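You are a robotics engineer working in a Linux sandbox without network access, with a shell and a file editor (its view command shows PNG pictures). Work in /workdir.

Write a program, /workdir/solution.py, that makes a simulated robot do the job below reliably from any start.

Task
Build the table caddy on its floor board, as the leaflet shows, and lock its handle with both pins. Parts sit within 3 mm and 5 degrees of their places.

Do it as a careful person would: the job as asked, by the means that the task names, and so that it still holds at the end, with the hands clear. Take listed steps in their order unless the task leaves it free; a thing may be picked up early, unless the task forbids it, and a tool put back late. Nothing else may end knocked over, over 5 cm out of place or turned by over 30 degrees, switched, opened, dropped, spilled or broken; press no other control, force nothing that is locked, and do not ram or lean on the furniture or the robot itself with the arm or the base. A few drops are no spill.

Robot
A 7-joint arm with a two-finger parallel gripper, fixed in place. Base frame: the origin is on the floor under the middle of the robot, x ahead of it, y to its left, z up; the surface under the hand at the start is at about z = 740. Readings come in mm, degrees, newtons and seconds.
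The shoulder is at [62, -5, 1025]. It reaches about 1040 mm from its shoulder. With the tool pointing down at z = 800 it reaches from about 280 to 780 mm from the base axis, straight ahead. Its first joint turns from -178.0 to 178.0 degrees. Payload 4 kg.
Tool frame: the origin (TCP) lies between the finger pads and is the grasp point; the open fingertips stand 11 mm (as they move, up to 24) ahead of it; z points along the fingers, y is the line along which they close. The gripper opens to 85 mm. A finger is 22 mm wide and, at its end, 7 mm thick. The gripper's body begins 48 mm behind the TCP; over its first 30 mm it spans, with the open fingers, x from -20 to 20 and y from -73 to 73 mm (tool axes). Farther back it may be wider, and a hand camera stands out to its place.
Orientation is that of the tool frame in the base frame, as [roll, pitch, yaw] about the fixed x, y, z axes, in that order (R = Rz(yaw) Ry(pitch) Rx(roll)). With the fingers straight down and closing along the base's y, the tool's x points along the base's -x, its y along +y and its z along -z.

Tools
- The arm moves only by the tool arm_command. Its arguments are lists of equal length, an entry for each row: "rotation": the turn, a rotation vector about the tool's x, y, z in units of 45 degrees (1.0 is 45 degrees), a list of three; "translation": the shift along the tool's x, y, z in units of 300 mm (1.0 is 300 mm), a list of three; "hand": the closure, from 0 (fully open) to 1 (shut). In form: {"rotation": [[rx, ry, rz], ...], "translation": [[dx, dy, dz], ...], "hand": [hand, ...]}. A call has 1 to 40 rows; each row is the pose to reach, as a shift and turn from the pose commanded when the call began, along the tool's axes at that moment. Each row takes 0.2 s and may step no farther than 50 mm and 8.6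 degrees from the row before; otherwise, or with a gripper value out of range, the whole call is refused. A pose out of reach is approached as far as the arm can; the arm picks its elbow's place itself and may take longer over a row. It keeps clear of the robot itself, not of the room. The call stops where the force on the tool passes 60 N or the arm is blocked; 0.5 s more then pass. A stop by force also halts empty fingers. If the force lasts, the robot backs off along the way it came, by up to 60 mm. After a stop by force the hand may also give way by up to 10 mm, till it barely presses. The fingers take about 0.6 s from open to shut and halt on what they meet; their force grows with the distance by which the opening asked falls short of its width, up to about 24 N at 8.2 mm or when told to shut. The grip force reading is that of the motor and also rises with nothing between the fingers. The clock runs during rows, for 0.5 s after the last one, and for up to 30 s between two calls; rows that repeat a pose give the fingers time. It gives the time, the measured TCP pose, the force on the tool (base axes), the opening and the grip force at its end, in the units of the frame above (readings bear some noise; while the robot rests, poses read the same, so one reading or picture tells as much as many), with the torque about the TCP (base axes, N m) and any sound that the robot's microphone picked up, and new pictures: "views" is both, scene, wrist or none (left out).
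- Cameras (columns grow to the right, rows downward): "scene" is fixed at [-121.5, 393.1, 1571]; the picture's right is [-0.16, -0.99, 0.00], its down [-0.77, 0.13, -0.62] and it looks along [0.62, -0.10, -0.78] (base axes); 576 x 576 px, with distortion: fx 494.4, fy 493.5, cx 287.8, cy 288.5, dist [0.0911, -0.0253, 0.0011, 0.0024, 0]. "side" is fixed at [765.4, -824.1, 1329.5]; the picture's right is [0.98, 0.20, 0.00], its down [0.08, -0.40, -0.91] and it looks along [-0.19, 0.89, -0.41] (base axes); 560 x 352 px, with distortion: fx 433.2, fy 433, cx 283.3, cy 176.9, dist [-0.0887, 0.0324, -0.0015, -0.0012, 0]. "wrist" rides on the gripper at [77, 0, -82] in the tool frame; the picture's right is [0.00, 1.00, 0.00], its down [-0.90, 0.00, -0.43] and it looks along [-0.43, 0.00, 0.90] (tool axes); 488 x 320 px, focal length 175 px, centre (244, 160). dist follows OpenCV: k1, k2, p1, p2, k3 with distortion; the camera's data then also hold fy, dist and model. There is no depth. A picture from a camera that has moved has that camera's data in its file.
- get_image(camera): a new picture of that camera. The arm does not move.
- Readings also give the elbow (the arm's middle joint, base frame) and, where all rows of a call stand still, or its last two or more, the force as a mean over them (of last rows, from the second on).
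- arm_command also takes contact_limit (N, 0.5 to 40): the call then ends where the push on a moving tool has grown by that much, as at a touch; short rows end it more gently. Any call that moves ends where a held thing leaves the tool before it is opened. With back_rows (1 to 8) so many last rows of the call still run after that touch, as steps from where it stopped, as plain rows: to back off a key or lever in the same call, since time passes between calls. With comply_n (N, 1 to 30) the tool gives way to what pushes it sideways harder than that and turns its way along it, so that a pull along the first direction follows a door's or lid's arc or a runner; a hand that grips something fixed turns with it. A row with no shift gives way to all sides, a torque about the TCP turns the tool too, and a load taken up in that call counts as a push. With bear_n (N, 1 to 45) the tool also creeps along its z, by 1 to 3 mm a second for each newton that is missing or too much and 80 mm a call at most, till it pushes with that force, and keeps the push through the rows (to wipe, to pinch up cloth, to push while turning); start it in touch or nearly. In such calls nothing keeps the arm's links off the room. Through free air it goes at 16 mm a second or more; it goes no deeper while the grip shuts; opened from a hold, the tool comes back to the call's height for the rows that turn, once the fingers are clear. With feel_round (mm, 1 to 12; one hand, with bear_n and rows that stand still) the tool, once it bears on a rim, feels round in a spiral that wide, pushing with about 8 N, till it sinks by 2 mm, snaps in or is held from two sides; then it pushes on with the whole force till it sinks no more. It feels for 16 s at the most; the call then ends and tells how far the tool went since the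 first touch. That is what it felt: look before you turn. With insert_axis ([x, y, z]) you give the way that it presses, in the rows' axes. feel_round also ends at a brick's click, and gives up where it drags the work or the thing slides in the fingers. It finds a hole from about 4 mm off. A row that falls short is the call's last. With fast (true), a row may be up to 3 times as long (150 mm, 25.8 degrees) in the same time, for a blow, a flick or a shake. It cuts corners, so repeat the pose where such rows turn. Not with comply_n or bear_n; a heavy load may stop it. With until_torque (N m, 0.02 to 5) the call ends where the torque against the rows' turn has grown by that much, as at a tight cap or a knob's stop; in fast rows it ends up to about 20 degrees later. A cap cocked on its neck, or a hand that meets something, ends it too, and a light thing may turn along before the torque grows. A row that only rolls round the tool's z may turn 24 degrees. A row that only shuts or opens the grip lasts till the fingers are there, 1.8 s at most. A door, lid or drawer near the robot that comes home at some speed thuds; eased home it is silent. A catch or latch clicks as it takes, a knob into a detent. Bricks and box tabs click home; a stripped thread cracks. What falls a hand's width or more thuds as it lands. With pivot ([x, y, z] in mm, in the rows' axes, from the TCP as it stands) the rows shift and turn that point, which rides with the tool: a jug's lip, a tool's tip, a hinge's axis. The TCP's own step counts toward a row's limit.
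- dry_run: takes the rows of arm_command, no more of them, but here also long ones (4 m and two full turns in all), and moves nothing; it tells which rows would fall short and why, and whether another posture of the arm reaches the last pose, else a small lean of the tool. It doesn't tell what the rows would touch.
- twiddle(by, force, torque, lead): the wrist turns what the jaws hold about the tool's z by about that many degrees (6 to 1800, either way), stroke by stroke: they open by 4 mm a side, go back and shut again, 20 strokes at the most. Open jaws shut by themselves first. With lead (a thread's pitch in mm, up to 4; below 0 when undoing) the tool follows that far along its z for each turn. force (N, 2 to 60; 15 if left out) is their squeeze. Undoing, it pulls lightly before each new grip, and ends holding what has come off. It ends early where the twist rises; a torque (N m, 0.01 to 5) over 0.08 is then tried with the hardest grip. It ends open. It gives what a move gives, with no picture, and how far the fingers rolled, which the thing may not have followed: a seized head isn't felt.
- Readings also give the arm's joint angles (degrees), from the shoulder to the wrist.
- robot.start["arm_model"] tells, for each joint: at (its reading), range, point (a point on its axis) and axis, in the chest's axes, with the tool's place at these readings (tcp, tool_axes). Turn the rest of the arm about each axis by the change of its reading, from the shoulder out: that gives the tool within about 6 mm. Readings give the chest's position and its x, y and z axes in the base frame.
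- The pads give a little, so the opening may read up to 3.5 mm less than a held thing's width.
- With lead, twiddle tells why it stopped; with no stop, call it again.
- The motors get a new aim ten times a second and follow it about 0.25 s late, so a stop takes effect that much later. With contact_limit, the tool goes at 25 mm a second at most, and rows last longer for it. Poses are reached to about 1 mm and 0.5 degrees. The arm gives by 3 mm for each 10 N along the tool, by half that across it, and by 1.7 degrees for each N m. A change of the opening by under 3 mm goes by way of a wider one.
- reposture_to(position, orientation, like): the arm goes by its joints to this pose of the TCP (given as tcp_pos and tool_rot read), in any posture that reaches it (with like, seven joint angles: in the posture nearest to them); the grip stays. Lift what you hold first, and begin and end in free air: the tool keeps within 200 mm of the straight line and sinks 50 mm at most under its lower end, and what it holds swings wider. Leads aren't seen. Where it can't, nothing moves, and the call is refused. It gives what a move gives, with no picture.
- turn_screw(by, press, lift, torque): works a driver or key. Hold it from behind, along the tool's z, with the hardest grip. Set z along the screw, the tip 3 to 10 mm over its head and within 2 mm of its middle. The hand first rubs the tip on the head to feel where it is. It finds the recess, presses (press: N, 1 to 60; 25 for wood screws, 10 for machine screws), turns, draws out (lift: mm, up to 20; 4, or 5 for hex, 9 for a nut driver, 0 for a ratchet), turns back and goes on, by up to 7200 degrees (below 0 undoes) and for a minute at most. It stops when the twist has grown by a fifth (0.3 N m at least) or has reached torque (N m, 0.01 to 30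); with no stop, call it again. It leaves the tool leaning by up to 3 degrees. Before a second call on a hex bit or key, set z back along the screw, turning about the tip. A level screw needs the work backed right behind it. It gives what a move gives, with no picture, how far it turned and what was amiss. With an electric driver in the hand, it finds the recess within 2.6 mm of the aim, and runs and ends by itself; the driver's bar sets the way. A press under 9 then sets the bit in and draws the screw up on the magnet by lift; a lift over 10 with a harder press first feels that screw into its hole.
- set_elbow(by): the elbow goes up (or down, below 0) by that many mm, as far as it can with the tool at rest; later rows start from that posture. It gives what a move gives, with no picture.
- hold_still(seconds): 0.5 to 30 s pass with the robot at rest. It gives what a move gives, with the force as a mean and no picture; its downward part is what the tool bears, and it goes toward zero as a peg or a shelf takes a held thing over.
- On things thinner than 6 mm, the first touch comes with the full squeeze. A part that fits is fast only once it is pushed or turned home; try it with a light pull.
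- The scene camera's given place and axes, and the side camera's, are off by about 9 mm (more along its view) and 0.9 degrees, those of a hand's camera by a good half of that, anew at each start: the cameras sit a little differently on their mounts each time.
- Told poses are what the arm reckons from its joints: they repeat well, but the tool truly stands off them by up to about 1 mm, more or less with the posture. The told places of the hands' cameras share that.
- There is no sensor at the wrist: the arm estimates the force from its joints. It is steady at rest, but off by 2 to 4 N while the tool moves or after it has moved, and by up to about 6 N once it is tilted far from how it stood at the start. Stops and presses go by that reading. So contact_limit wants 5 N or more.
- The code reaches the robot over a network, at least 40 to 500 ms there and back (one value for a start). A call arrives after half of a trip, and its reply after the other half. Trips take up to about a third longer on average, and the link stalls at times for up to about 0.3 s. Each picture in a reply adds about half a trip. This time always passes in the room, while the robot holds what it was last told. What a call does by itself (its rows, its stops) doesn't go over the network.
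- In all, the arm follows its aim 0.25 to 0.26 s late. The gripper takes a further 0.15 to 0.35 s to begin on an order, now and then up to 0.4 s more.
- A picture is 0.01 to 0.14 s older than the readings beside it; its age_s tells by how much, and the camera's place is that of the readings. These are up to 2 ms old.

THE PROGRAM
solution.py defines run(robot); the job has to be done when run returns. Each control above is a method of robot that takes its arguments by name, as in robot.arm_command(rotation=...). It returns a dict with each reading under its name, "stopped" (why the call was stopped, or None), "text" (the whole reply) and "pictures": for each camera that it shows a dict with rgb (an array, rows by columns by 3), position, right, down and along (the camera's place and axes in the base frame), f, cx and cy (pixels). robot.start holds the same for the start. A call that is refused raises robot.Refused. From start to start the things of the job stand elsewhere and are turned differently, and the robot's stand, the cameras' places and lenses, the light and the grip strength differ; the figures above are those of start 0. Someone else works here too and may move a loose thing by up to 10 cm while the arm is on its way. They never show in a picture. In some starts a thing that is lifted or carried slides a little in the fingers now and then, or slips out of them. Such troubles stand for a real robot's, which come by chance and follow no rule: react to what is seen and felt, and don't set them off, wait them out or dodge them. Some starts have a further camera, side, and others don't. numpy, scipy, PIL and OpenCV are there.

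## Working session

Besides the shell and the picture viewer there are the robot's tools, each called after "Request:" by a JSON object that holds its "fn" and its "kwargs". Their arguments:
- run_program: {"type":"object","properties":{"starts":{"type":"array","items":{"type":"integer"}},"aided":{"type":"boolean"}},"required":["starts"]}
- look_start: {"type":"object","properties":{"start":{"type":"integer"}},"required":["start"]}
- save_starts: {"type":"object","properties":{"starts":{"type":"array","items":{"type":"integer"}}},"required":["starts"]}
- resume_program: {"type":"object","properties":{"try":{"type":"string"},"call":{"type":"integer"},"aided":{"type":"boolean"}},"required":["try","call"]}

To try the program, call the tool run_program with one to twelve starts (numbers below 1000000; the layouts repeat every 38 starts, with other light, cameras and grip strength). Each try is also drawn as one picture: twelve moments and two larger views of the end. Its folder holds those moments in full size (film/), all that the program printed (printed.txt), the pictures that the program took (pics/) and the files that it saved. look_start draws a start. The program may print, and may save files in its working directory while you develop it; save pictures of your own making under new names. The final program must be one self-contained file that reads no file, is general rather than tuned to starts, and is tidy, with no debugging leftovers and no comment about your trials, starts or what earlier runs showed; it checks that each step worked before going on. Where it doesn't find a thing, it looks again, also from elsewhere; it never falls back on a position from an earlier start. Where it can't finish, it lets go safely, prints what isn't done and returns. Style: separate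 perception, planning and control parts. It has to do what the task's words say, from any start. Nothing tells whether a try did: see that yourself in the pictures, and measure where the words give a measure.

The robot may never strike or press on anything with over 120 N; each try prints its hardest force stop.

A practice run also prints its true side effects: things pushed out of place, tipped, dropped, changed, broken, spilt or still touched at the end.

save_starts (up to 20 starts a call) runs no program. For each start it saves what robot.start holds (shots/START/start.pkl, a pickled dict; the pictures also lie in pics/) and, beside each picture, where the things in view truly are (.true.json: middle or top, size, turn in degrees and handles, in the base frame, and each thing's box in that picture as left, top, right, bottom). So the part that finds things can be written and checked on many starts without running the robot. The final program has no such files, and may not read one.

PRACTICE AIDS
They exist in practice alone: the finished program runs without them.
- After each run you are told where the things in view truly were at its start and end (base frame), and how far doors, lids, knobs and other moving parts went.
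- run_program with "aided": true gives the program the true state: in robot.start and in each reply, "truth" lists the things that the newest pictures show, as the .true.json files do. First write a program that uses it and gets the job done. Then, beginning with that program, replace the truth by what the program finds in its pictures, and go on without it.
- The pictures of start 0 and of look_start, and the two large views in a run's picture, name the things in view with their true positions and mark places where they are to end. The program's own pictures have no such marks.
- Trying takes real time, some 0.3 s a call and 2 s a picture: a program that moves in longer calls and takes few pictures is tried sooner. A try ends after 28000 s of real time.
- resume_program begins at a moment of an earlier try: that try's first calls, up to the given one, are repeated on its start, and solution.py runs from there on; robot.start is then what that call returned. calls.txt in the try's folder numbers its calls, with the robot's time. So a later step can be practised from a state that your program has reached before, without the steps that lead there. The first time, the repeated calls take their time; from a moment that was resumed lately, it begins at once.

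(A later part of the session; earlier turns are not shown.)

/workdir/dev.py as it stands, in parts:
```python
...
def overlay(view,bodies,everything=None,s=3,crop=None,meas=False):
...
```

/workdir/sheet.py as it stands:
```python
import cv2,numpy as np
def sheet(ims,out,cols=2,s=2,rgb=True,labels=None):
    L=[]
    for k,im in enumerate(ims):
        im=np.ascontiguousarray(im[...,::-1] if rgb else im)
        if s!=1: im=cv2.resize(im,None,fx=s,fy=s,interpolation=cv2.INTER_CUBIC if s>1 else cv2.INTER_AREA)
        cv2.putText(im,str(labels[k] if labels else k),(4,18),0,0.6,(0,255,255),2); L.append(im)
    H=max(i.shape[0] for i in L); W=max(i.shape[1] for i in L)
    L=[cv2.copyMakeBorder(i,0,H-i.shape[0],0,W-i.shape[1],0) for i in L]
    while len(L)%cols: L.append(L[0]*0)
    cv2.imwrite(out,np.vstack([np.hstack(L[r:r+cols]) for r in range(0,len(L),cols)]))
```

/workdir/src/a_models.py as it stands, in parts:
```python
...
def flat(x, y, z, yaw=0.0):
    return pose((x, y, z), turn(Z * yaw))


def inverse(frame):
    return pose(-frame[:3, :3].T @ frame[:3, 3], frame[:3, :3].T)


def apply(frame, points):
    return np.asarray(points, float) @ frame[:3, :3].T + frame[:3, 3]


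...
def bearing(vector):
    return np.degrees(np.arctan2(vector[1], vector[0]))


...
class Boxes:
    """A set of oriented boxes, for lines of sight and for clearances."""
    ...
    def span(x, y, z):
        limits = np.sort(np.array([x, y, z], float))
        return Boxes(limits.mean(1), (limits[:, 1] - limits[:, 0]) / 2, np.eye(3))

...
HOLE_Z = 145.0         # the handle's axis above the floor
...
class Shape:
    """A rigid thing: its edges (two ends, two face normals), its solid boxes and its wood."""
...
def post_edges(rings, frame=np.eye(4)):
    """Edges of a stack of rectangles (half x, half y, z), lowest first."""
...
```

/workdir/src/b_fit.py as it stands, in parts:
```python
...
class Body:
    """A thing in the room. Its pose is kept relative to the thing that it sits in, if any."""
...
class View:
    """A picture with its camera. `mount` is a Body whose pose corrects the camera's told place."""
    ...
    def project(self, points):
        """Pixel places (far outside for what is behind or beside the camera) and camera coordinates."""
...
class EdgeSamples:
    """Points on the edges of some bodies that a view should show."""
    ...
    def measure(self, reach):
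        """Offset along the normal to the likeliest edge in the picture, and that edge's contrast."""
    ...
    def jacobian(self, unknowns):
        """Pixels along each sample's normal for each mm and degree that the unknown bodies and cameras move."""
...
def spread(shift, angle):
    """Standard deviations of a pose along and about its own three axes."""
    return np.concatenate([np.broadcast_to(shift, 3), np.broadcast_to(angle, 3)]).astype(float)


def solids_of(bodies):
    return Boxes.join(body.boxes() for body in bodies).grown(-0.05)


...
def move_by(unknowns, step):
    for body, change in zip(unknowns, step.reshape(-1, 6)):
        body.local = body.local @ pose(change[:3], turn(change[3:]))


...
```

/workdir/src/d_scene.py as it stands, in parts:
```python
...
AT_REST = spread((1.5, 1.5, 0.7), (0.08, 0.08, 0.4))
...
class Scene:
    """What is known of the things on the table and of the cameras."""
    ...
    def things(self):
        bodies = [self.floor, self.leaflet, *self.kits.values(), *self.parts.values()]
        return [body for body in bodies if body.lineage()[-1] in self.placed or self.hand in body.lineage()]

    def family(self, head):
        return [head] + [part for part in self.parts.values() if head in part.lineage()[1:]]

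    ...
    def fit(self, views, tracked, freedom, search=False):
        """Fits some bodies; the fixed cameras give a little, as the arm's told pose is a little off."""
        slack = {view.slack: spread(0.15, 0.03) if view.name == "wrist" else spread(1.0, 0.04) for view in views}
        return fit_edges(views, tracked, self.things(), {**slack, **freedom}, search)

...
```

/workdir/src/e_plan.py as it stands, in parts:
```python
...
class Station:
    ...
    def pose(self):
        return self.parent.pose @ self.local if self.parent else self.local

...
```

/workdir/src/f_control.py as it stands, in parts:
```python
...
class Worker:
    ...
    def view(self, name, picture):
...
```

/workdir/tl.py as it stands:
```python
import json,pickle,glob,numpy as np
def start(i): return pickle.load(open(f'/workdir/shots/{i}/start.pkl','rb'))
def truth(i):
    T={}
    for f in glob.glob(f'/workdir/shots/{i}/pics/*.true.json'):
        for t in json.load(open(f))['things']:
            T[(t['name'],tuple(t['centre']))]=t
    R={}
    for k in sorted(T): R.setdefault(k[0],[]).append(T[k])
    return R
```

View /workdir/runs/008_start0/o298_up.jpg

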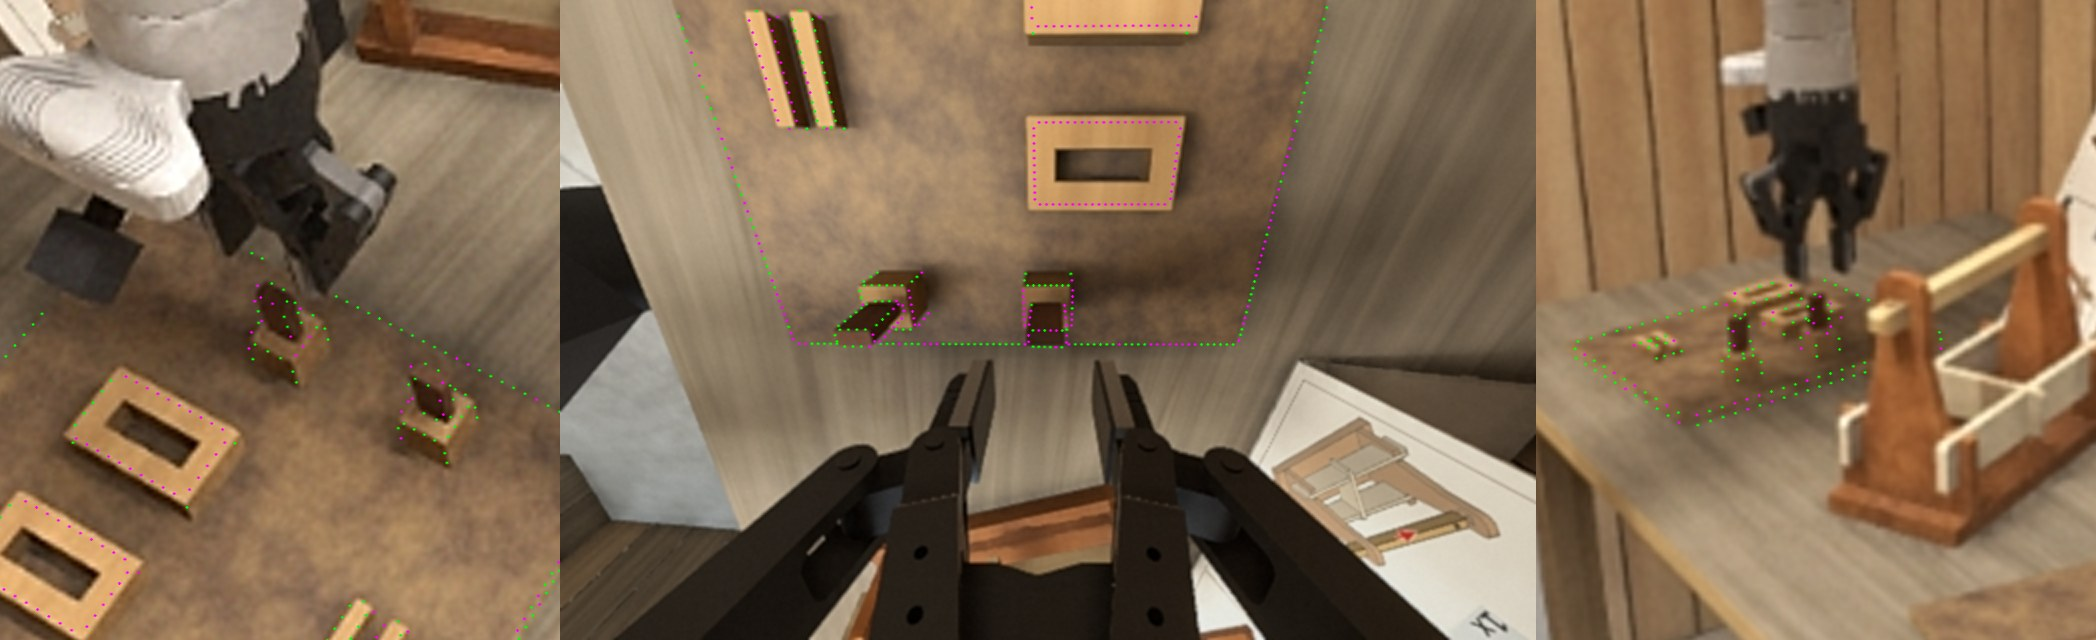

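```bash
cd /workdir && cat >> dev.py <<'EOF'

def load(path):
    """returns scene, views, dump"""
    d=pickle.load(open(path,'rb')); st=d['state']
    hand=Body('hand',None); sc=Scene({'pictures':st['mounts']},hand); sc.usual=st['usual']
    B={b.name:b for b in [sc.hand,sc.grip,sc.floor,sc.leaflet,*sc.kits.values(),*sc.parts.values()]}
    for n,(loc,par,pl) in st['bodies'].items():
        B[n].local=loc.copy(); B[n].parent=B[par] if par else None
        if pl: sc.placed.add(B[n])
    for n,m in st['mounts'].items(): sc.mounts[n].local=m.copy()
    views=[]
    for v in d['views']:
        T=v['told']
        pic=dict(rgb=cv2.imdecode(v['png'],1),right=T[:3,0],down=T[:3,1],along=T[:3,2],position=T[:3,3],f=v['focal'][0],fy=v['focal'][1],cx=v['centre'][0]+0.5,cy=v['centre'][1]+0.5,dist=v['dist'])
        views.append(View(v['name'],pic,sc.mounts[v['name']],Boxes(*v['boxes'])))
    sc.B=B
    return sc,views,d
def rectify(view,frame,z,xr,yr,s=6):
    xs=np.arange(xr[0],xr[1],1/s); ys=np.arange(yr[1],yr[0],-1/s)
    g=np.stack(np.meshgrid(xs,ys),-1); P=apply(frame,np.dstack([g,np.full(g.shape[:2],z)]))
    px=view.project(P)[0].astype(np.float32)
    return cv2.remap(view.rgb,px,None,cv2.INTER_CUBIC)
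EOF
cat > t10.py <<'EOF'
exec(open('dev.py').read())
from scipy.optimize import least_squares
# fit block dims of the end kit from several wrist views
files=['d034_up','d068_up','d174_up','d298_up']
data=[]
for f in files:
    sc,views,d=load(f'runs/008_start0/{f}.pkl'); print(f,d['extra'])
    data.append((sc,[v for v in views if v.name=='wrist']))
ims=[]
for sc,views in data:
    ims.append(cv2.resize(views[0].rgb,None,fx=2,fy=2,interpolation=cv2.INTER_CUBIC))
cv2.imwrite('v/a.png',np.vstack([np.hstack(ims[:2]),np.hstack(ims[2:])])[...,::-1])
EOF
python t10.py
```

```text
d034_up end board 1
d068_up end board 2
d174_up divider
d298_up pin 2
```

View /workdir/v/a.png

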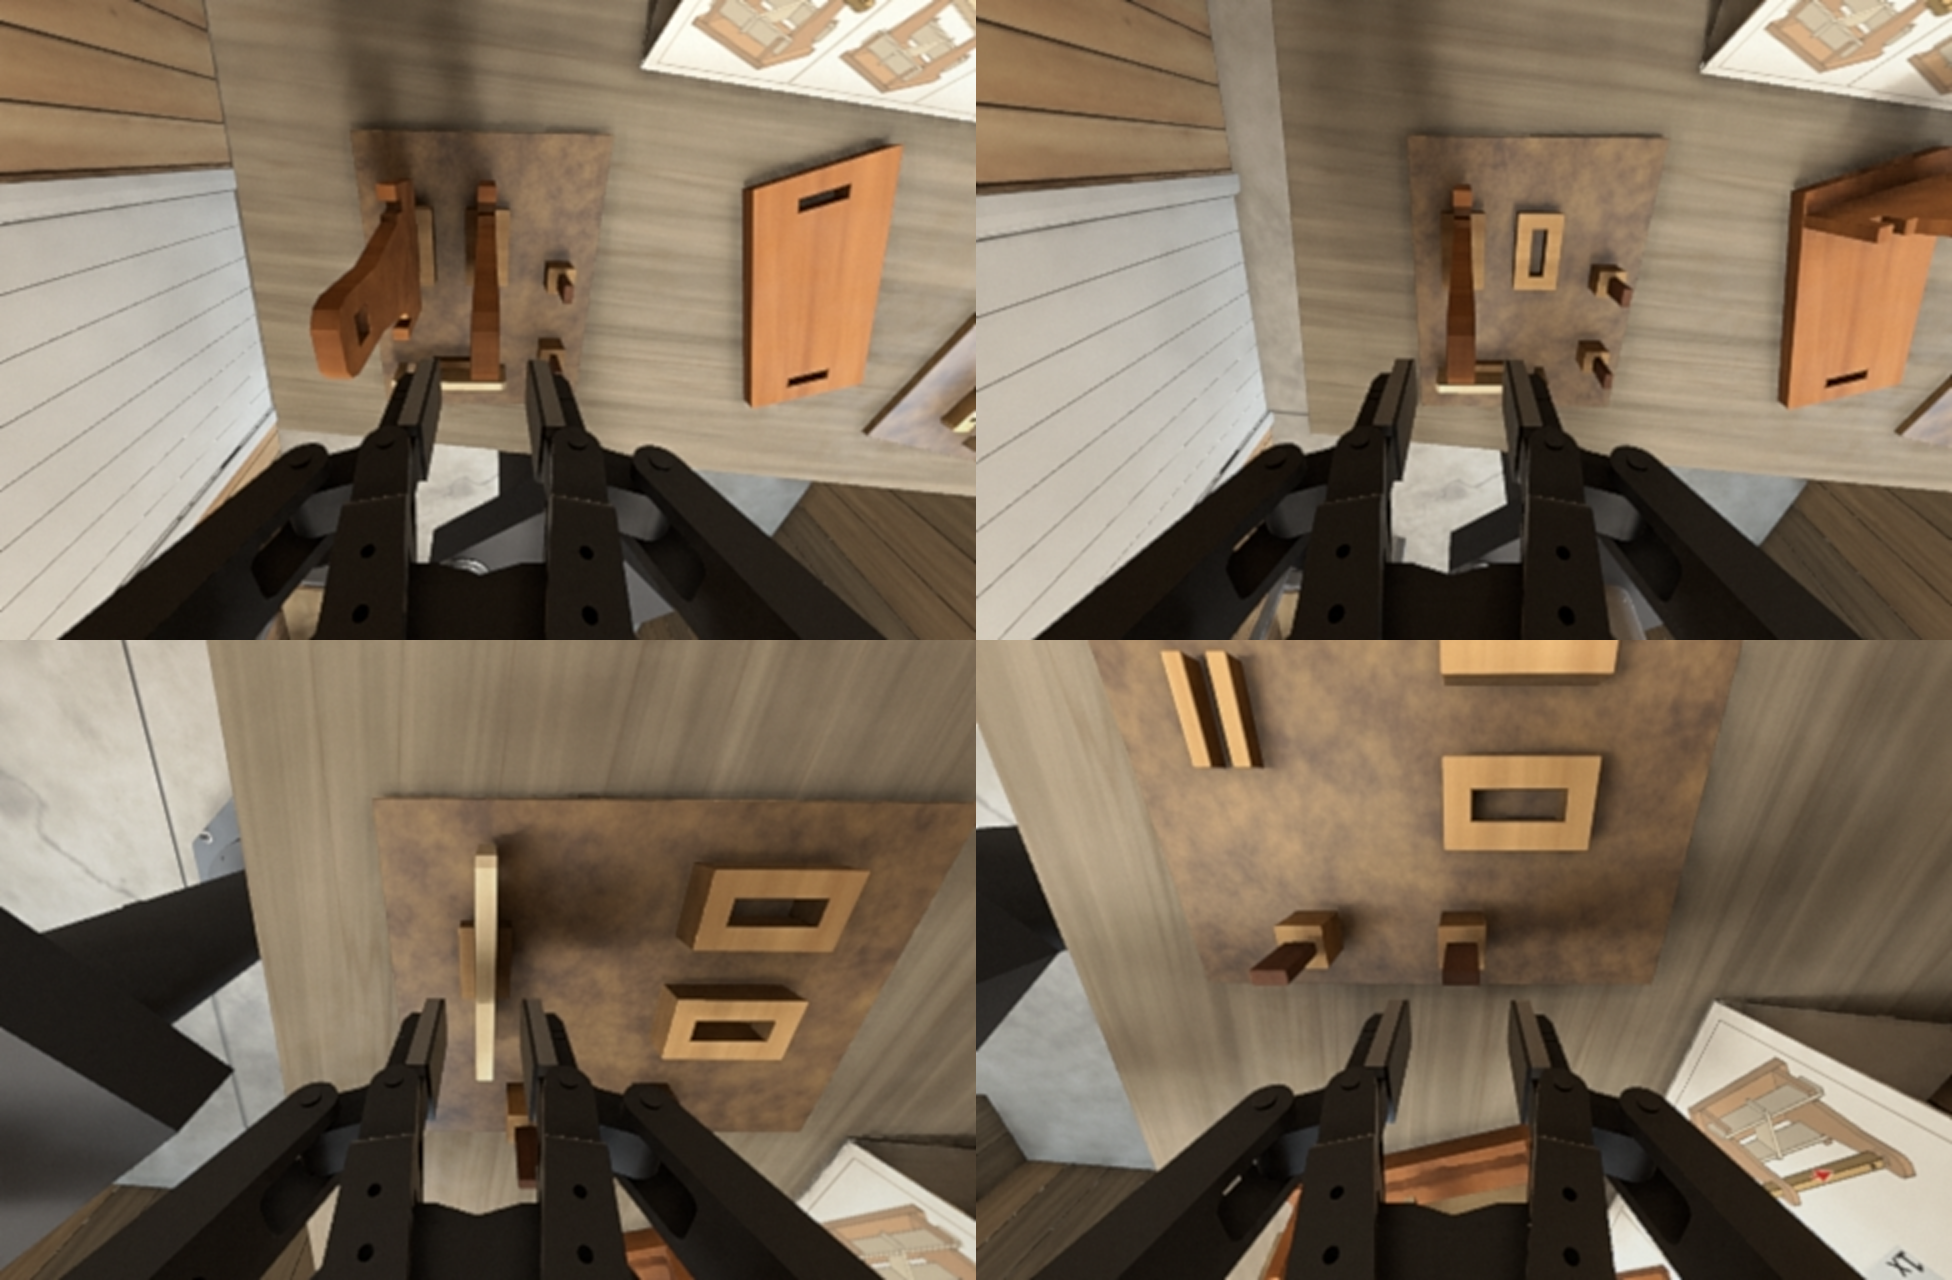

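```bash
cd /workdir && cat > t10.py <<'EOF'
exec(open('dev.py').read())
# generic parametric fit of kit dims via numeric derivative of projected edges
from scipy.optimize import least_squares
def kit(p):
    hx,hy,h,px,py,ph,dl,dw,dh,dg,bx,by=p[:12]
    return parts_board_shape2([(-60,45,hx,hy,h),(5,45,hx,hy,h),(70,-60,px,py,ph),(70,20,px,py,ph),(-30,-85-dg,dl,dw,dh),(-30,-85+dg,dl,dw,dh)],bx,by)
def parts_board_shape2(holders,bx,by):
    edges = post_edges([(bx, by, -9), (bx, by, 0)])
    boxes = [Boxes.span((-bx, bx), (-by, by), (-9, 0))]
    for x, y, half_x, half_y, height in holders:
        edges += post_edges([(half_x, half_y, 0), (half_x, half_y, height)], pose((x, y, 0)))[4:]
        boxes.append(Boxes.span((x - half_x, x + half_x), (y - half_y, y + half_y), (0, height)))
    return Shape("board", edges, boxes)
def pin(p):
    a,b,h=p[12:15]
    edges = post_edges([(a, b, 0), (a, b, h)])
    return Shape("dark", edges, [Boxes.span((-a,a),(-b,b),(0,h))],[Z])
p=np.array([19,33.5,17.6,12,11,26,20,4,12,9,105,135,7.9,3.9,32.0])
data=[]
for f in ['d034_up','d068_up','d174_up','d298_up']:
    sc,views,d=load(f'runs/008_start0/{f}.pkl'); data.append((sc,[v for v in views if v.name=='wrist'][0]))
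for it in range(8):
    reach=[3,3,2,2,1.5,1.5,1.3,1.3][it]
    rows=[];offs=[];W=[]
    for n,(sc,v) in enumerate(data):
        K=sc.kits['end kit']; K.shape=kit(p)
        for q in ('pin 1','pin 2'): sc.parts[q].shape=pin(p); sc.parts[q].local=flat(70,-60 if q=='pin 1' else 20,p[5],90)
        bodies=[K,sc.parts['pin 1'],sc.parts['pin 2']]
        S=EdgeSamples(v,bodies,solids_of(sc.things()),spacing=2); off,con=S.measure(reach)
        J=np.zeros((S.count,len(p)+6*len(data)))
        J[:,len(p)+6*n:len(p)+6*n+6]=S.jacobian([K])
        def world(p):
            shapes=[kit(p),pin(p),pin(p)]; fr=[K.pose,K.pose@flat(70,-60,p[5],90),K.pose@flat(70,20,p[5],90)]
            out=np.zeros((S.count,3))
            for i,b in enumerate(bodies):
                m=S.owner==i; e=S.edge[m]%1000; E0=b.shape.edges[e]; t=np.sum((S.points[m]-E0[:,0])*(E0[:,1]-E0[:,0]),1)/np.sum((E0[:,1]-E0[:,0])**2,1)
                E=shapes[i].edges[e]; out[m]=apply(fr[i],E[:,0]+t[:,None]*(E[:,1]-E[:,0]))
            return out
        for k in range(len(p)):
            q=p.copy(); q[k]+=0.1; J[:,k]=np.sum((v.project(world(q))[0]-S.pixels)*S.normal,1)/0.1
        rows.append(J); offs.append(off); W.append((con>0.05)/(1+(off/0.5/reach)**2)**2)
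    J=np.vstack(rows); o=np.concatenate(offs); w=np.concatenate(W)
    pr=np.r_[np.full(len(p),0.05),np.tile([0.5,0.5,2,100,100,5],len(data))]
    N=J.T@(J*w[:,None])+np.diag(pr); st=np.linalg.solve(N,J.T@(w*o))
    p+=st[:len(p)]
    for n,(sc,v) in enumerate(data): move_by([sc.kits['end kit']],st[len(p)+6*n:len(p)+6*n+6])
    print(p,np.sqrt(np.sum(w*o*o)/w.sum()))
print(np.sqrt(np.diag(np.linalg.inv(N)))[:len(p)]*0.3)
sc,v=data[3]; cv2.imwrite('v/a.png',overlay(v,[sc.kits['end kit'],sc.parts['pin 1'],sc.parts['pin 2']],sc.things(),s=6,crop=(80,0,380,190))[...,::-1])
EOF
python t10.py
```

```text
[ 18.83  33.12  17.94  11.66  11.16  25.45  19.69   3.89  12.06   8.86 104.82 134.82   7.71   3.46  31.99] 0.5413703453810436
[ 18.82  33.04  17.88  11.54  11.36  25.2   19.68   3.95  11.73   8.78 104.77 134.68   7.55   3.37  32.15] 0.3751454188165747
[ 18.81  33.04  17.83  11.54  11.5   25.27  19.68   3.97  11.6    8.77 104.7  134.56   7.55   3.33  32.02] 0.2875978842802069
[ 18.81  33.04  17.79  11.55  11.54  25.27  19.68   3.96  11.53   8.78 104.65 134.49   7.55   3.31  32.  ] 0.2797251146131242
[ 18.82  33.05  17.76  11.57  11.58  25.32  19.68   3.97  11.5    8.77 104.62 134.45   7.54   3.3   31.92] 0.24391973624360316
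[ 18.81  33.04  17.74  11.58  11.6   25.33  19.68   3.96  11.47   8.78 104.58 134.41   7.54   3.3   31.9 ] 0.2417777779524771
[ 18.81  33.05  17.73  11.58  11.61  25.33  19.69   3.97  11.45   8.77 104.55 134.38   7.54   3.3   31.88] 0.22411519793389706
[ 18.81  33.05  17.71  11.59  11.61  25.32  19.69   3.96  11.42   8.78 104.53 134.34   7.53   3.3   31.87] 0.22251973381600976
[0.02 0.03 0.07 0.05 0.04 0.12 0.05 0.03 0.09 0.03 0.04 0.05 0.05 0.04 0.14]
```

View /workdir/v/a.png

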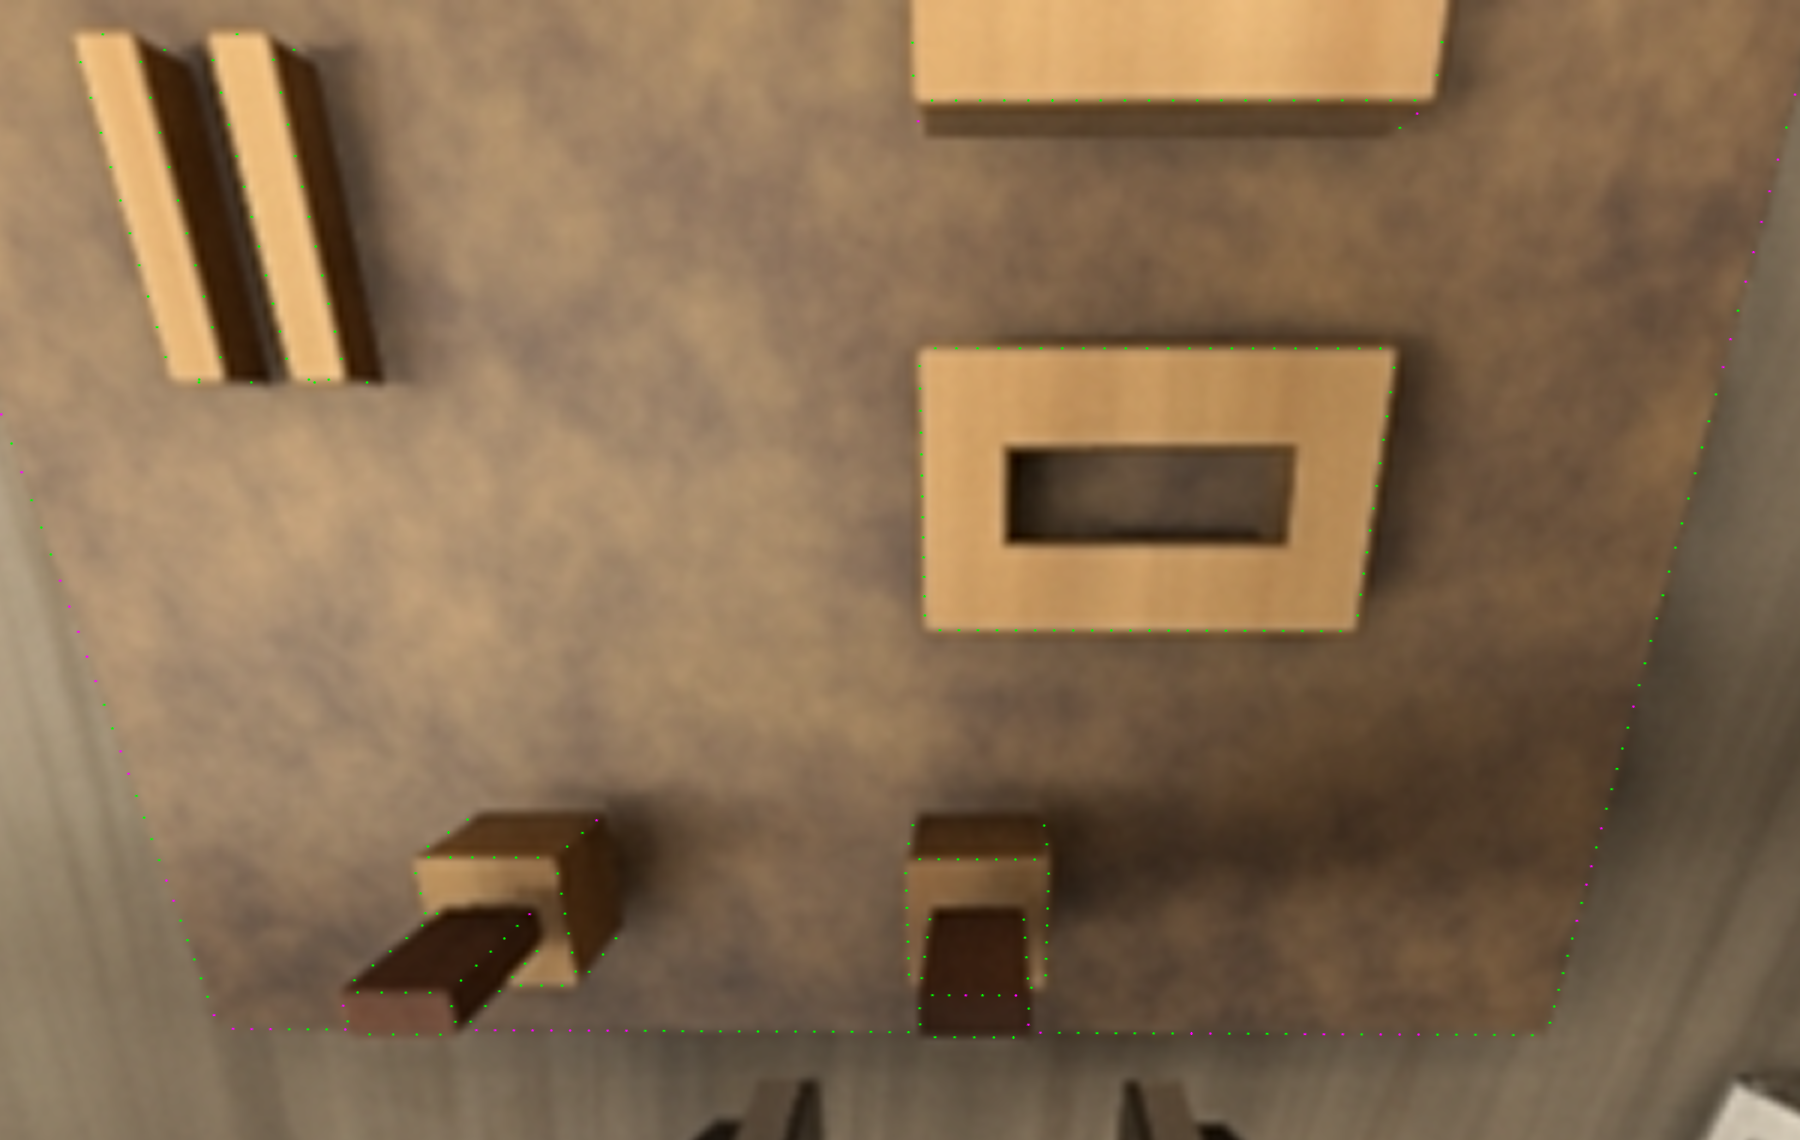

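```bash
cd /workdir && for g in 1.0 1.5 2.2; do sed "s|^for it in range(8):|for sc,v in data: v.image=(255*(v.image/255)**$g*1.6**($g-1)).astype(np.float32)\nfor it in range(8):|" t10.py > t10b.py; echo $g; python t10b.py | tail -2 | head -1; done; python - <<'EOF'
import json,glob
t=json.load(open(glob.glob('/workdir/shots/0/pics/*scene*.true.json')[0]))
for x in (t if isinstance(t,list) else t['things']): print(x)
EOF
```

```text
1.0
[ 18.81  33.05  17.71  11.59  11.61  25.32  19.69   3.96  11.42   8.78 104.53 134.34   7.53   3.3   31.87] 0.22251973381600976
1.5
[ 18.76  32.99  17.67  11.57  11.59  25.37  19.68   3.92  11.42   8.76 104.49 134.25   7.61   3.34  31.91] 0.21749290772696292
2.2
[ 18.7   32.92  17.65  11.56  11.57  25.46  19.66   3.86  11.41   8.75 104.44 134.19   7.71   3.37  31.94] 0.2167819976415823
{'name': 'caddy floor', 'centre': [510.0, 331.0, 748.0], 'size': [240.0, 112.0, 16.0], 'yaw': 70.0, 'tilt': 0, 'foot_top_z': [740.0, 756.0], 'box': [210, 267, 334, 329]}
{'name': 'end board', 'centre': [244.0, 601.0, 845.0], 'size': [112.0, 12.0, 186.0], 'yaw': 51.0, 'tilt': 0, 'foot_top_z': [751.0, 938.0], 'box': [90, 382, 163, 458]}
{'name': 'side rail', 'centre': [692.0, 91.0, 767.0], 'size': [232.0, 8.0, 36.0], 'yaw': 37.0, 'tilt': 0, 'foot_top_z': [749.0, 785.0], 'box': [325, 190, 408, 248]}
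{'name': 'end board', 'centre': [295.0, 560.0, 845.0], 'size': [112.0, 12.0, 186.0], 'yaw': 51.0, 'tilt': 0, 'foot_top_z': [751.0, 938.0], 'box': [121, 347, 187, 423]}
{'name': 'side rail', 'centre': [727.0, 45.0, 767.0], 'size': [232.0, 8.0, 36.0], 'yaw': 37.0, 'tilt': 0, 'foot_top_z': [749.0, 785.0], 'box': [344, 184, 424, 234]}
{'name': 'short divider', 'centre': [186.0, 480.0, 767.0], 'size': [112.0, 8.0, 36.0], 'yaw': -39.0, 'tilt': 0, 'foot_top_z': [749.0, 785.0], 'box': [184, 425, 231, 497]}
{'name': 'handle bar', 'centre': [686.0, 148.0, 757.0], 'size': [250.0, 16.0, 16.0], 'yaw': -144.0, 'tilt': 0, 'foot_top_z': [749.0, 765.0], 'box': [300, 197, 386, 256]}
{'name': 'locking pin', 'centre': [280.0, 438.0, 779.0], 'size': [8.0, 16.0, 56.0], 'yaw': -39.0, 'tilt': 0, 'foot_top_z': [751.0, 807.0], 'box': [223, 388, 235, 403]}
{'name': 'locking pin', 'centre': [330.0, 500.0, 779.0], 'size': [8.0, 16.0, 56.0], 'yaw': -39.0, 'tilt': 0, 'foot_top_z': [751.0, 807.0], 'box': [184, 367, 197, 382]}
{'name': 'caddy leaflet', 'centre': [683.0, 514.0, 873.0], 'size': [420.0, 193.0, 265.0], 'yaw': -45.0, 'tilt': 0, 'foot_top_z': [740.0, 1005.0], 'box': [39, 89, 272, 334]}
{'name': 'parts board', 'centre': [683.0, 103.0, 750.0], 'size': [210.0, 270.0, 21.0], 'yaw': -53.0, 'tilt': 0, 'foot_top_z': [740.0, 761.0], 'box': [287, 187, 435, 285]}
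{'name': 'parts board', 'centre': [263.0, 528.0, 757.0], 'size': [210.0, 270.0, 35.0], 'yaw': -39.0, 'tilt': 0, 'foot_top_z': [740.0, 775.0], 'box': [74, 346, 278, 528]}
```

```bash
cd /workdir && python - <<'EOF'
import cv2,numpy as np
ims=[cv2.imread(f'runs/008_start0/{f}.jpg') for f in ['o265_hold','o284_hold','o292_up']]
cv2.imwrite('v/a.jpg',np.vstack(ims))
EOF
```

```text
(no output)
```

View /workdir/v/a.jpg

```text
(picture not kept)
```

```bash
cd /workdir && cat > t11.py <<'EOF'
exec(open('dev.py').read())
for f in ['d240_up','d248_up','d270_up','d277_up','d284_up','d292_up','d298_up']:
    sc,views,d=load(f'runs/008_start0/{f}.pkl')
    T={}
    for t in d['truth']: T.setdefault(t['name'],[]).append(t)
    fl=T['caddy floor'][0]; F=flat(*fl['centre'][:2],756,bearing(sc.floor.pose[:3,0]))
    print(f,'floor',fl['centre'],[ (np.round(apply(inverse(F),t['centre'])[0],1),t['tilt']) for n in ('end board','handle bar') for t in T.get(n,[])])
    views=[v for v in views if v.name!='side']
    B=[sc.parts['end board 1'],sc.parts['end board 2']]
    sc.fit(views,sc.family(sc.floor),{sc.floor:AT_REST})
    for b in B+[sc.bar]:
        sc.fit(views,[b],{b:spread((0.15,0.15,0.1),(1.2,0.1,0.1)) if b is not sc.bar else spread((3,0.3,0.3),(0.7,0.1,0.1))},search=True)
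    print('     est at hole',[np.round(apply(inverse(sc.floor.pose)@b.pose,Z*HOLE_Z)[0],1) for b in B],'bar',np.round((inverse(sc.floor.pose)@sc.bar.pose)[0,3],1))
EOF
python t11.py
```

```text
d240_up floor [510.0, 331.0, 748.0] [(np.float64(-91.4), 3), (np.float64(99.0), 3), (np.float64(-95.5), 0)]
     est at hole [np.float64(101.4), np.float64(-89.1)] bar -96.7
d248_up floor [510.0, 331.0, 748.0] [(np.float64(-94.6), 0), (np.float64(94.6), 0), (np.float64(-93.3), 0)]
     est at hole [np.float64(95.2), np.float64(-94.9)] bar -94.7
d270_up floor [510.0, 331.0, 748.0] [(np.float64(-94.6), 0), (np.float64(94.6), 0), (np.float64(-41.4), 0)]
     est at hole [np.float64(95.8), np.float64(-94.3)] bar -41.8
d277_up floor [510.0, 331.0, 748.0] [(np.float64(-94.6), 0), (np.float64(95.5), 0), (np.float64(-20.2), 0)]
     est at hole [np.float64(95.4), np.float64(-94.2)] bar -21.0
d284_up floor [510.0, 331.0, 748.0] [(np.float64(-91.8), 2), (np.float64(98.7), 2), (np.float64(0.6), 0)]
     est at hole [np.float64(100.1), np.float64(-89.0)] bar -1.0
d292_up floor [510.0, 331.0, 748.0] [(np.float64(-94.6), 0), (np.float64(95.5), 0), (np.float64(-3.2), 0)]
     est at hole [np.float64(95.4), np.float64(-95.2)] bar -3.2
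d298_up floor [510.0, 331.0, 748.0] [(np.float64(-94.6), 0), (np.float64(95.5), 0), (np.float64(-3.2), 0)]
     est at hole [np.float64(95.5), np.float64(-94.8)] bar -2.3
```

```bash
cd /workdir && sed -n '/SLIDE \[-95/,$p' runs/008_start0/log.txt | grep arm_command | head -30 | cut -c1-160; grep -n "stopped\|left the" -r runs/004_start24/*.txt | head; cat runs/004_start24/printed.txt | head -40
```

```text
[228   326]     arm_command 3 [420.4  81.7 917.9] F [-0.7 -0.4 -0.5] w 15.8  
[229   328]     arm_command 6 [426.5  97.6 918.2] F [-0.5 -1.2  0. ] w 15.8  
[234   333]     arm_command 10 [440.2 134.6 918.2] F [-2.3  0.7  0.5] w 15.8  
[235   336]     arm_command 10 [453.1 170.  918.4] F [-2.3 -0.6  0.3] w 15.8  
[236   338]     arm_command 10 [466.1 206.4 918.2] F [-1.9 -2.2  4.2] w 15.8  
[257   363]     arm_command 8 [496.7 294.3 922.3] F [-1.1 -1.6 -0.2] w 37.0  
[258   365]     arm_command 4 [497.9 294.6 914.2] F [-0.8  0.1  0.1] w 37.3  
[272   378]     arm_command 3 [516.6 348.2 915. ] F [0.2 1.2 0.2] w 15.8  
[273   380]     arm_command 6 [521.4 362.9 915.2] F [-0.3 -0.8  0.1] w 15.8  
[278   384]     arm_command 4 [523.4 369.2 915. ] F [-0.1 -0.7  1.3] w 15.8  
[279   385]     arm_command 4 [526.5 376.3 914.9] F [ 0.7 -0.5  0.1] w 15.8  
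[280   387]     arm_command 4 [528.1 383.2 915.2] F [-0.7 -0.6 -1.6] w 15.8  
runs/004_start24/printed.txt:31: [240. 605. 910.] err [-0.5  0.  19.8] [-0.14  0.01 -0.1 ] stopped in row 9: the force on the tool changed by as much as was asked; the commanded pose now lies on the row's line, as far along as the tool got [-0.2, -0.7, 0.4] 12.2 27.1 None
runs/004_start24/printed.txt:82: [666. 195. 790.] err [ 0.4 -0.4  6.8] [ 0.22  0.02 -0.1 ] stopped in row 12: the force on the tool changed by as much as was asked; the commanded pose now lies on the row's line, as far along as the tool got [-1.1, -0.6, 0.8] 8.0 26.9 None
runs/004_start24/printed.txt:97: [545. 278. 814.] err [-1.2  0.9 89.1] [-0.24  0.21 -0.3 ] stopped in row 8: the held thing left the tool; the commanded pose is now the measured one [-0.2, 1.1, -1.9] 0.0 20.0 None
runs/004_start24/printed.txt:99: [545. 278. 774.] err [ 0.1 -0.2 14.1] [ 0.33 -0.24  0.2 ] stopped in row 10: the force on the tool changed by as much as was asked; the commanded pose now lies on the row's line, as far along as the tool got [-0.8, -0.1, 0.1] 0.0 16.5 None
 [ 450  200 1100] err [-0.1  0.2  0.2] [-0.19 -0.13 -0.02] None [-0.2, 0.5, -0.6] 85.1 0.0 None
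open face [ 536.2  -76.2 1128.6] err [-0.2 -1.  -1.8] [0.29 0.04 0.18] None [0.1, -0.4, -1.2] 85.1 0.1 None
open edge [ 536.2  -76.2 1128.6] err [0.1 0.6 0.1] [-0.3  -0.04 -0.12] None [-1.7, -0.6, -0.3] 85.1 0.2 None
 [ 450  200 1100] err [0.2 0.5 1.5] [ 0.4   0.05 -0.22] None [-0.9, -0.3, -0.4] 85.1 0.1 None
grip 0.2 67.8 0.1 [-1.2, -0.6, -0.6] [450.3, 200.4, 1101.2] 20.6
grip 0.4 51.2 0.2 [-1.4, -1.2, -0.9] [450.3, 200.4, 1101.2] 22.0
grip 0.5 41.9 0.1 [-1.3, -1.0, -0.8] [450.3, 200.4, 1101.2] 23.4
grip 0.6 33.9 0.1 [-1.2, -1.1, -0.9] [450.3, 200.4, 1101.2] 24.8
grip 0.7 25.3 0.0 [-1.0, -0.8, -1.0] [450.3, 200.4, 1101.2] 26.2
grip 0.8 17.3 0.1 [-1.1, -1.1, -1.0] [450.3, 200.4, 1101.2] 27.4
grip 0.9 8.3 0.1 [-1.1, -0.4, -0.8] [450.3, 200.4, 1101.2] 28.6
grip 1.0 0.0 20.1 [-1.0, -0.6, -0.9] [450.3, 200.4, 1101.2] 29.8
 [ 450  200 1100] err [ 0.4 -0.3  0.2] [-0.11  0.09  0.28] None [-1.3, -0.3, -0.3] 0.0 19.9 None
shut face [ 536.2  -76.2 1128.6] err [-1.  -0.6  0.3] [-0.02  0.1   0.08] None [-2.0, -0.8, -0.8] 0.0 19.9 None
shut edge [ 536.2  -76.2 1128.6] err [0.2 0.7 0.5] [-0.26 -0.4  -0.48] None [-2.0, 0.7, -0.2] 0.0 19.5 None
 [ 450  200 1100] err [-1.8 -0.1  0.9] [0.06 0.31 0.18] None [-0.8, -0.6, -0.1] 0.0 20.1 None
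 [ 240.  605. 1020.] err [-0.4 -0.8  0.6] [-0.08 -0.21  0.2 ] None [-0.6, -1.0, 0.0] 38.1 0.0 None
end board pre [240. 605. 955.] err [0.5 0.1 0.3] [ 0.35 -0.08  0.1 ] None [0.5, 0.5, 0.7] 38.1 0.0 None
 [240. 605. 910.] err [-0.6  0.1  0. ] [-0.14  0.01 -0.3 ] None [-0.7, 0.0, 1.0] 38.1 0.0 None
end board at [240. 605. 910.] err [0.8 0.2 0.6] [-0.07 -0.07  0.2 ] None [-0.4, -0.6, -1.3] 38.1 0.0 None
grip 1 12.2 26.6 [-0.3, -0.9, -1.1] [240.6, 605.1, 910.3] 53.9
end board lifted [240. 605. 950.] err [-0.1 -0.2  0.4] [-0.06  0.21 -0.1 ] None [-0.1, 0.5, -4.2] 12.2 26.7 None
 [ 240.  605. 1100.] err [-0.1 -0.7 -6.1] [ 0.15  0.14 -0.1 ] None [-0.4, 0.3, -2.7] 12.2 26.5 None
 [ 450  200 1100] err [ 1.  -0.6 -0.5] [ 0.22 -0.17 -0.02] None [1.0, 1.2, -1.0] 12.2 26.6 None
end board face [ 528.8  -20.3 1261. ] err [ 0.4  1.2 -0. ] [-0.13  0.18 -0.02] None [-1.9, -0.4, -1.7] 12.2 27.0 None
end board edge [ 528.8  -20.3 1261. ] err [-0.9  0.1  0.5] [-0.17 -0.31 -0.15] None [-2.7, -1.6, -1.7] 12.2 26.5 None
 [ 450  200 1100] err [-1.8  0.1  0.5] [0.27 0.24 0.18] None [1.0, -1.0, -1.6] 12.2 27.5 None
 [ 240.  605. 1100.] err [ 2.7 -6.2 -1.1] [ 0.07 -0.07 -0.2 ] None [0.2, 0.9, -1.9] 12.2 26.6 None
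 [240. 605. 950.] err [-0.1  0.2  0. ] [-0.07 -0.07 -0.1 ] None [-1.1, 0.0, -2.3] 12.2 26.4 None
 [240. 605. 950.] err [0.2 0.2 0.3] [-0.07 -0.07 -0.1 ] None [-0.7, 0.3, -2.5] 12.2 27.1 None
 [240. 605. 910.] err [-0.5  0.  19.8] [-0.14  0.01 -0.1 ] stopped in row 9: the force on the tool changed by as much as was asked; the commanded pose now lies on the row's line, as far along as the tool got [-0.2, -0.7, 0.4] 12.2 27.1 None
grip 0.55 38.7 0.0 [1.0, -0.5, -0.4] [239.5, 605.1, 929.8] 87.4
 [ 240.  605. 1020.] err [ 0.7 -1.  -0.4] [ 0.07 -0.07 -0.1 ] None [-1.5, 1.1, -0.1] 38.7 0.1 None
 [ 208.  485. 1020.] err [-0.4  0.2  0.3] [ 0.21 -0.08 -0.1 ] None [0.8, 0.7, -0.4] 38.7 0.1 None
locking pin pre [208. 485. 857.] err [-0.2 -0.1 -0.6] [0.  0.  0.4] None [1.1, 0.8, 0.1] 38.7 0.1 None
 [208. 485. 812.] err [-0.1 -0.3  0. ] [-0.07  0.07 -0.1 ] None [0.2, -1.3, 0.2] 38.4 0.0 None
locking pin at [208. 485. 812.] err [-0.1 -0.2  0. ] [-0.14  0.01 -0.1 ] None [0.2, -1.3, -0.4] 38.4 0.1 None
grip 1 7.7 26.8 [0.4, -1.0, -0.3] [207.9, 484.8, 811.9] 98.9
locking pin lifted [208. 485. 852.] err [-0.2  0.4  0.5] [-0.07 -0.07 -0.1 ] None [-0.2, -0.2, -2.1] 7.7 26.4 None
 [ 208.  485. 1020.] err [ 0.4 -1.   0. ] [ 0.29  0.13 -0.1 ] None [-1.0, 0.4, -0.9] 7.7 27.1 None
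```

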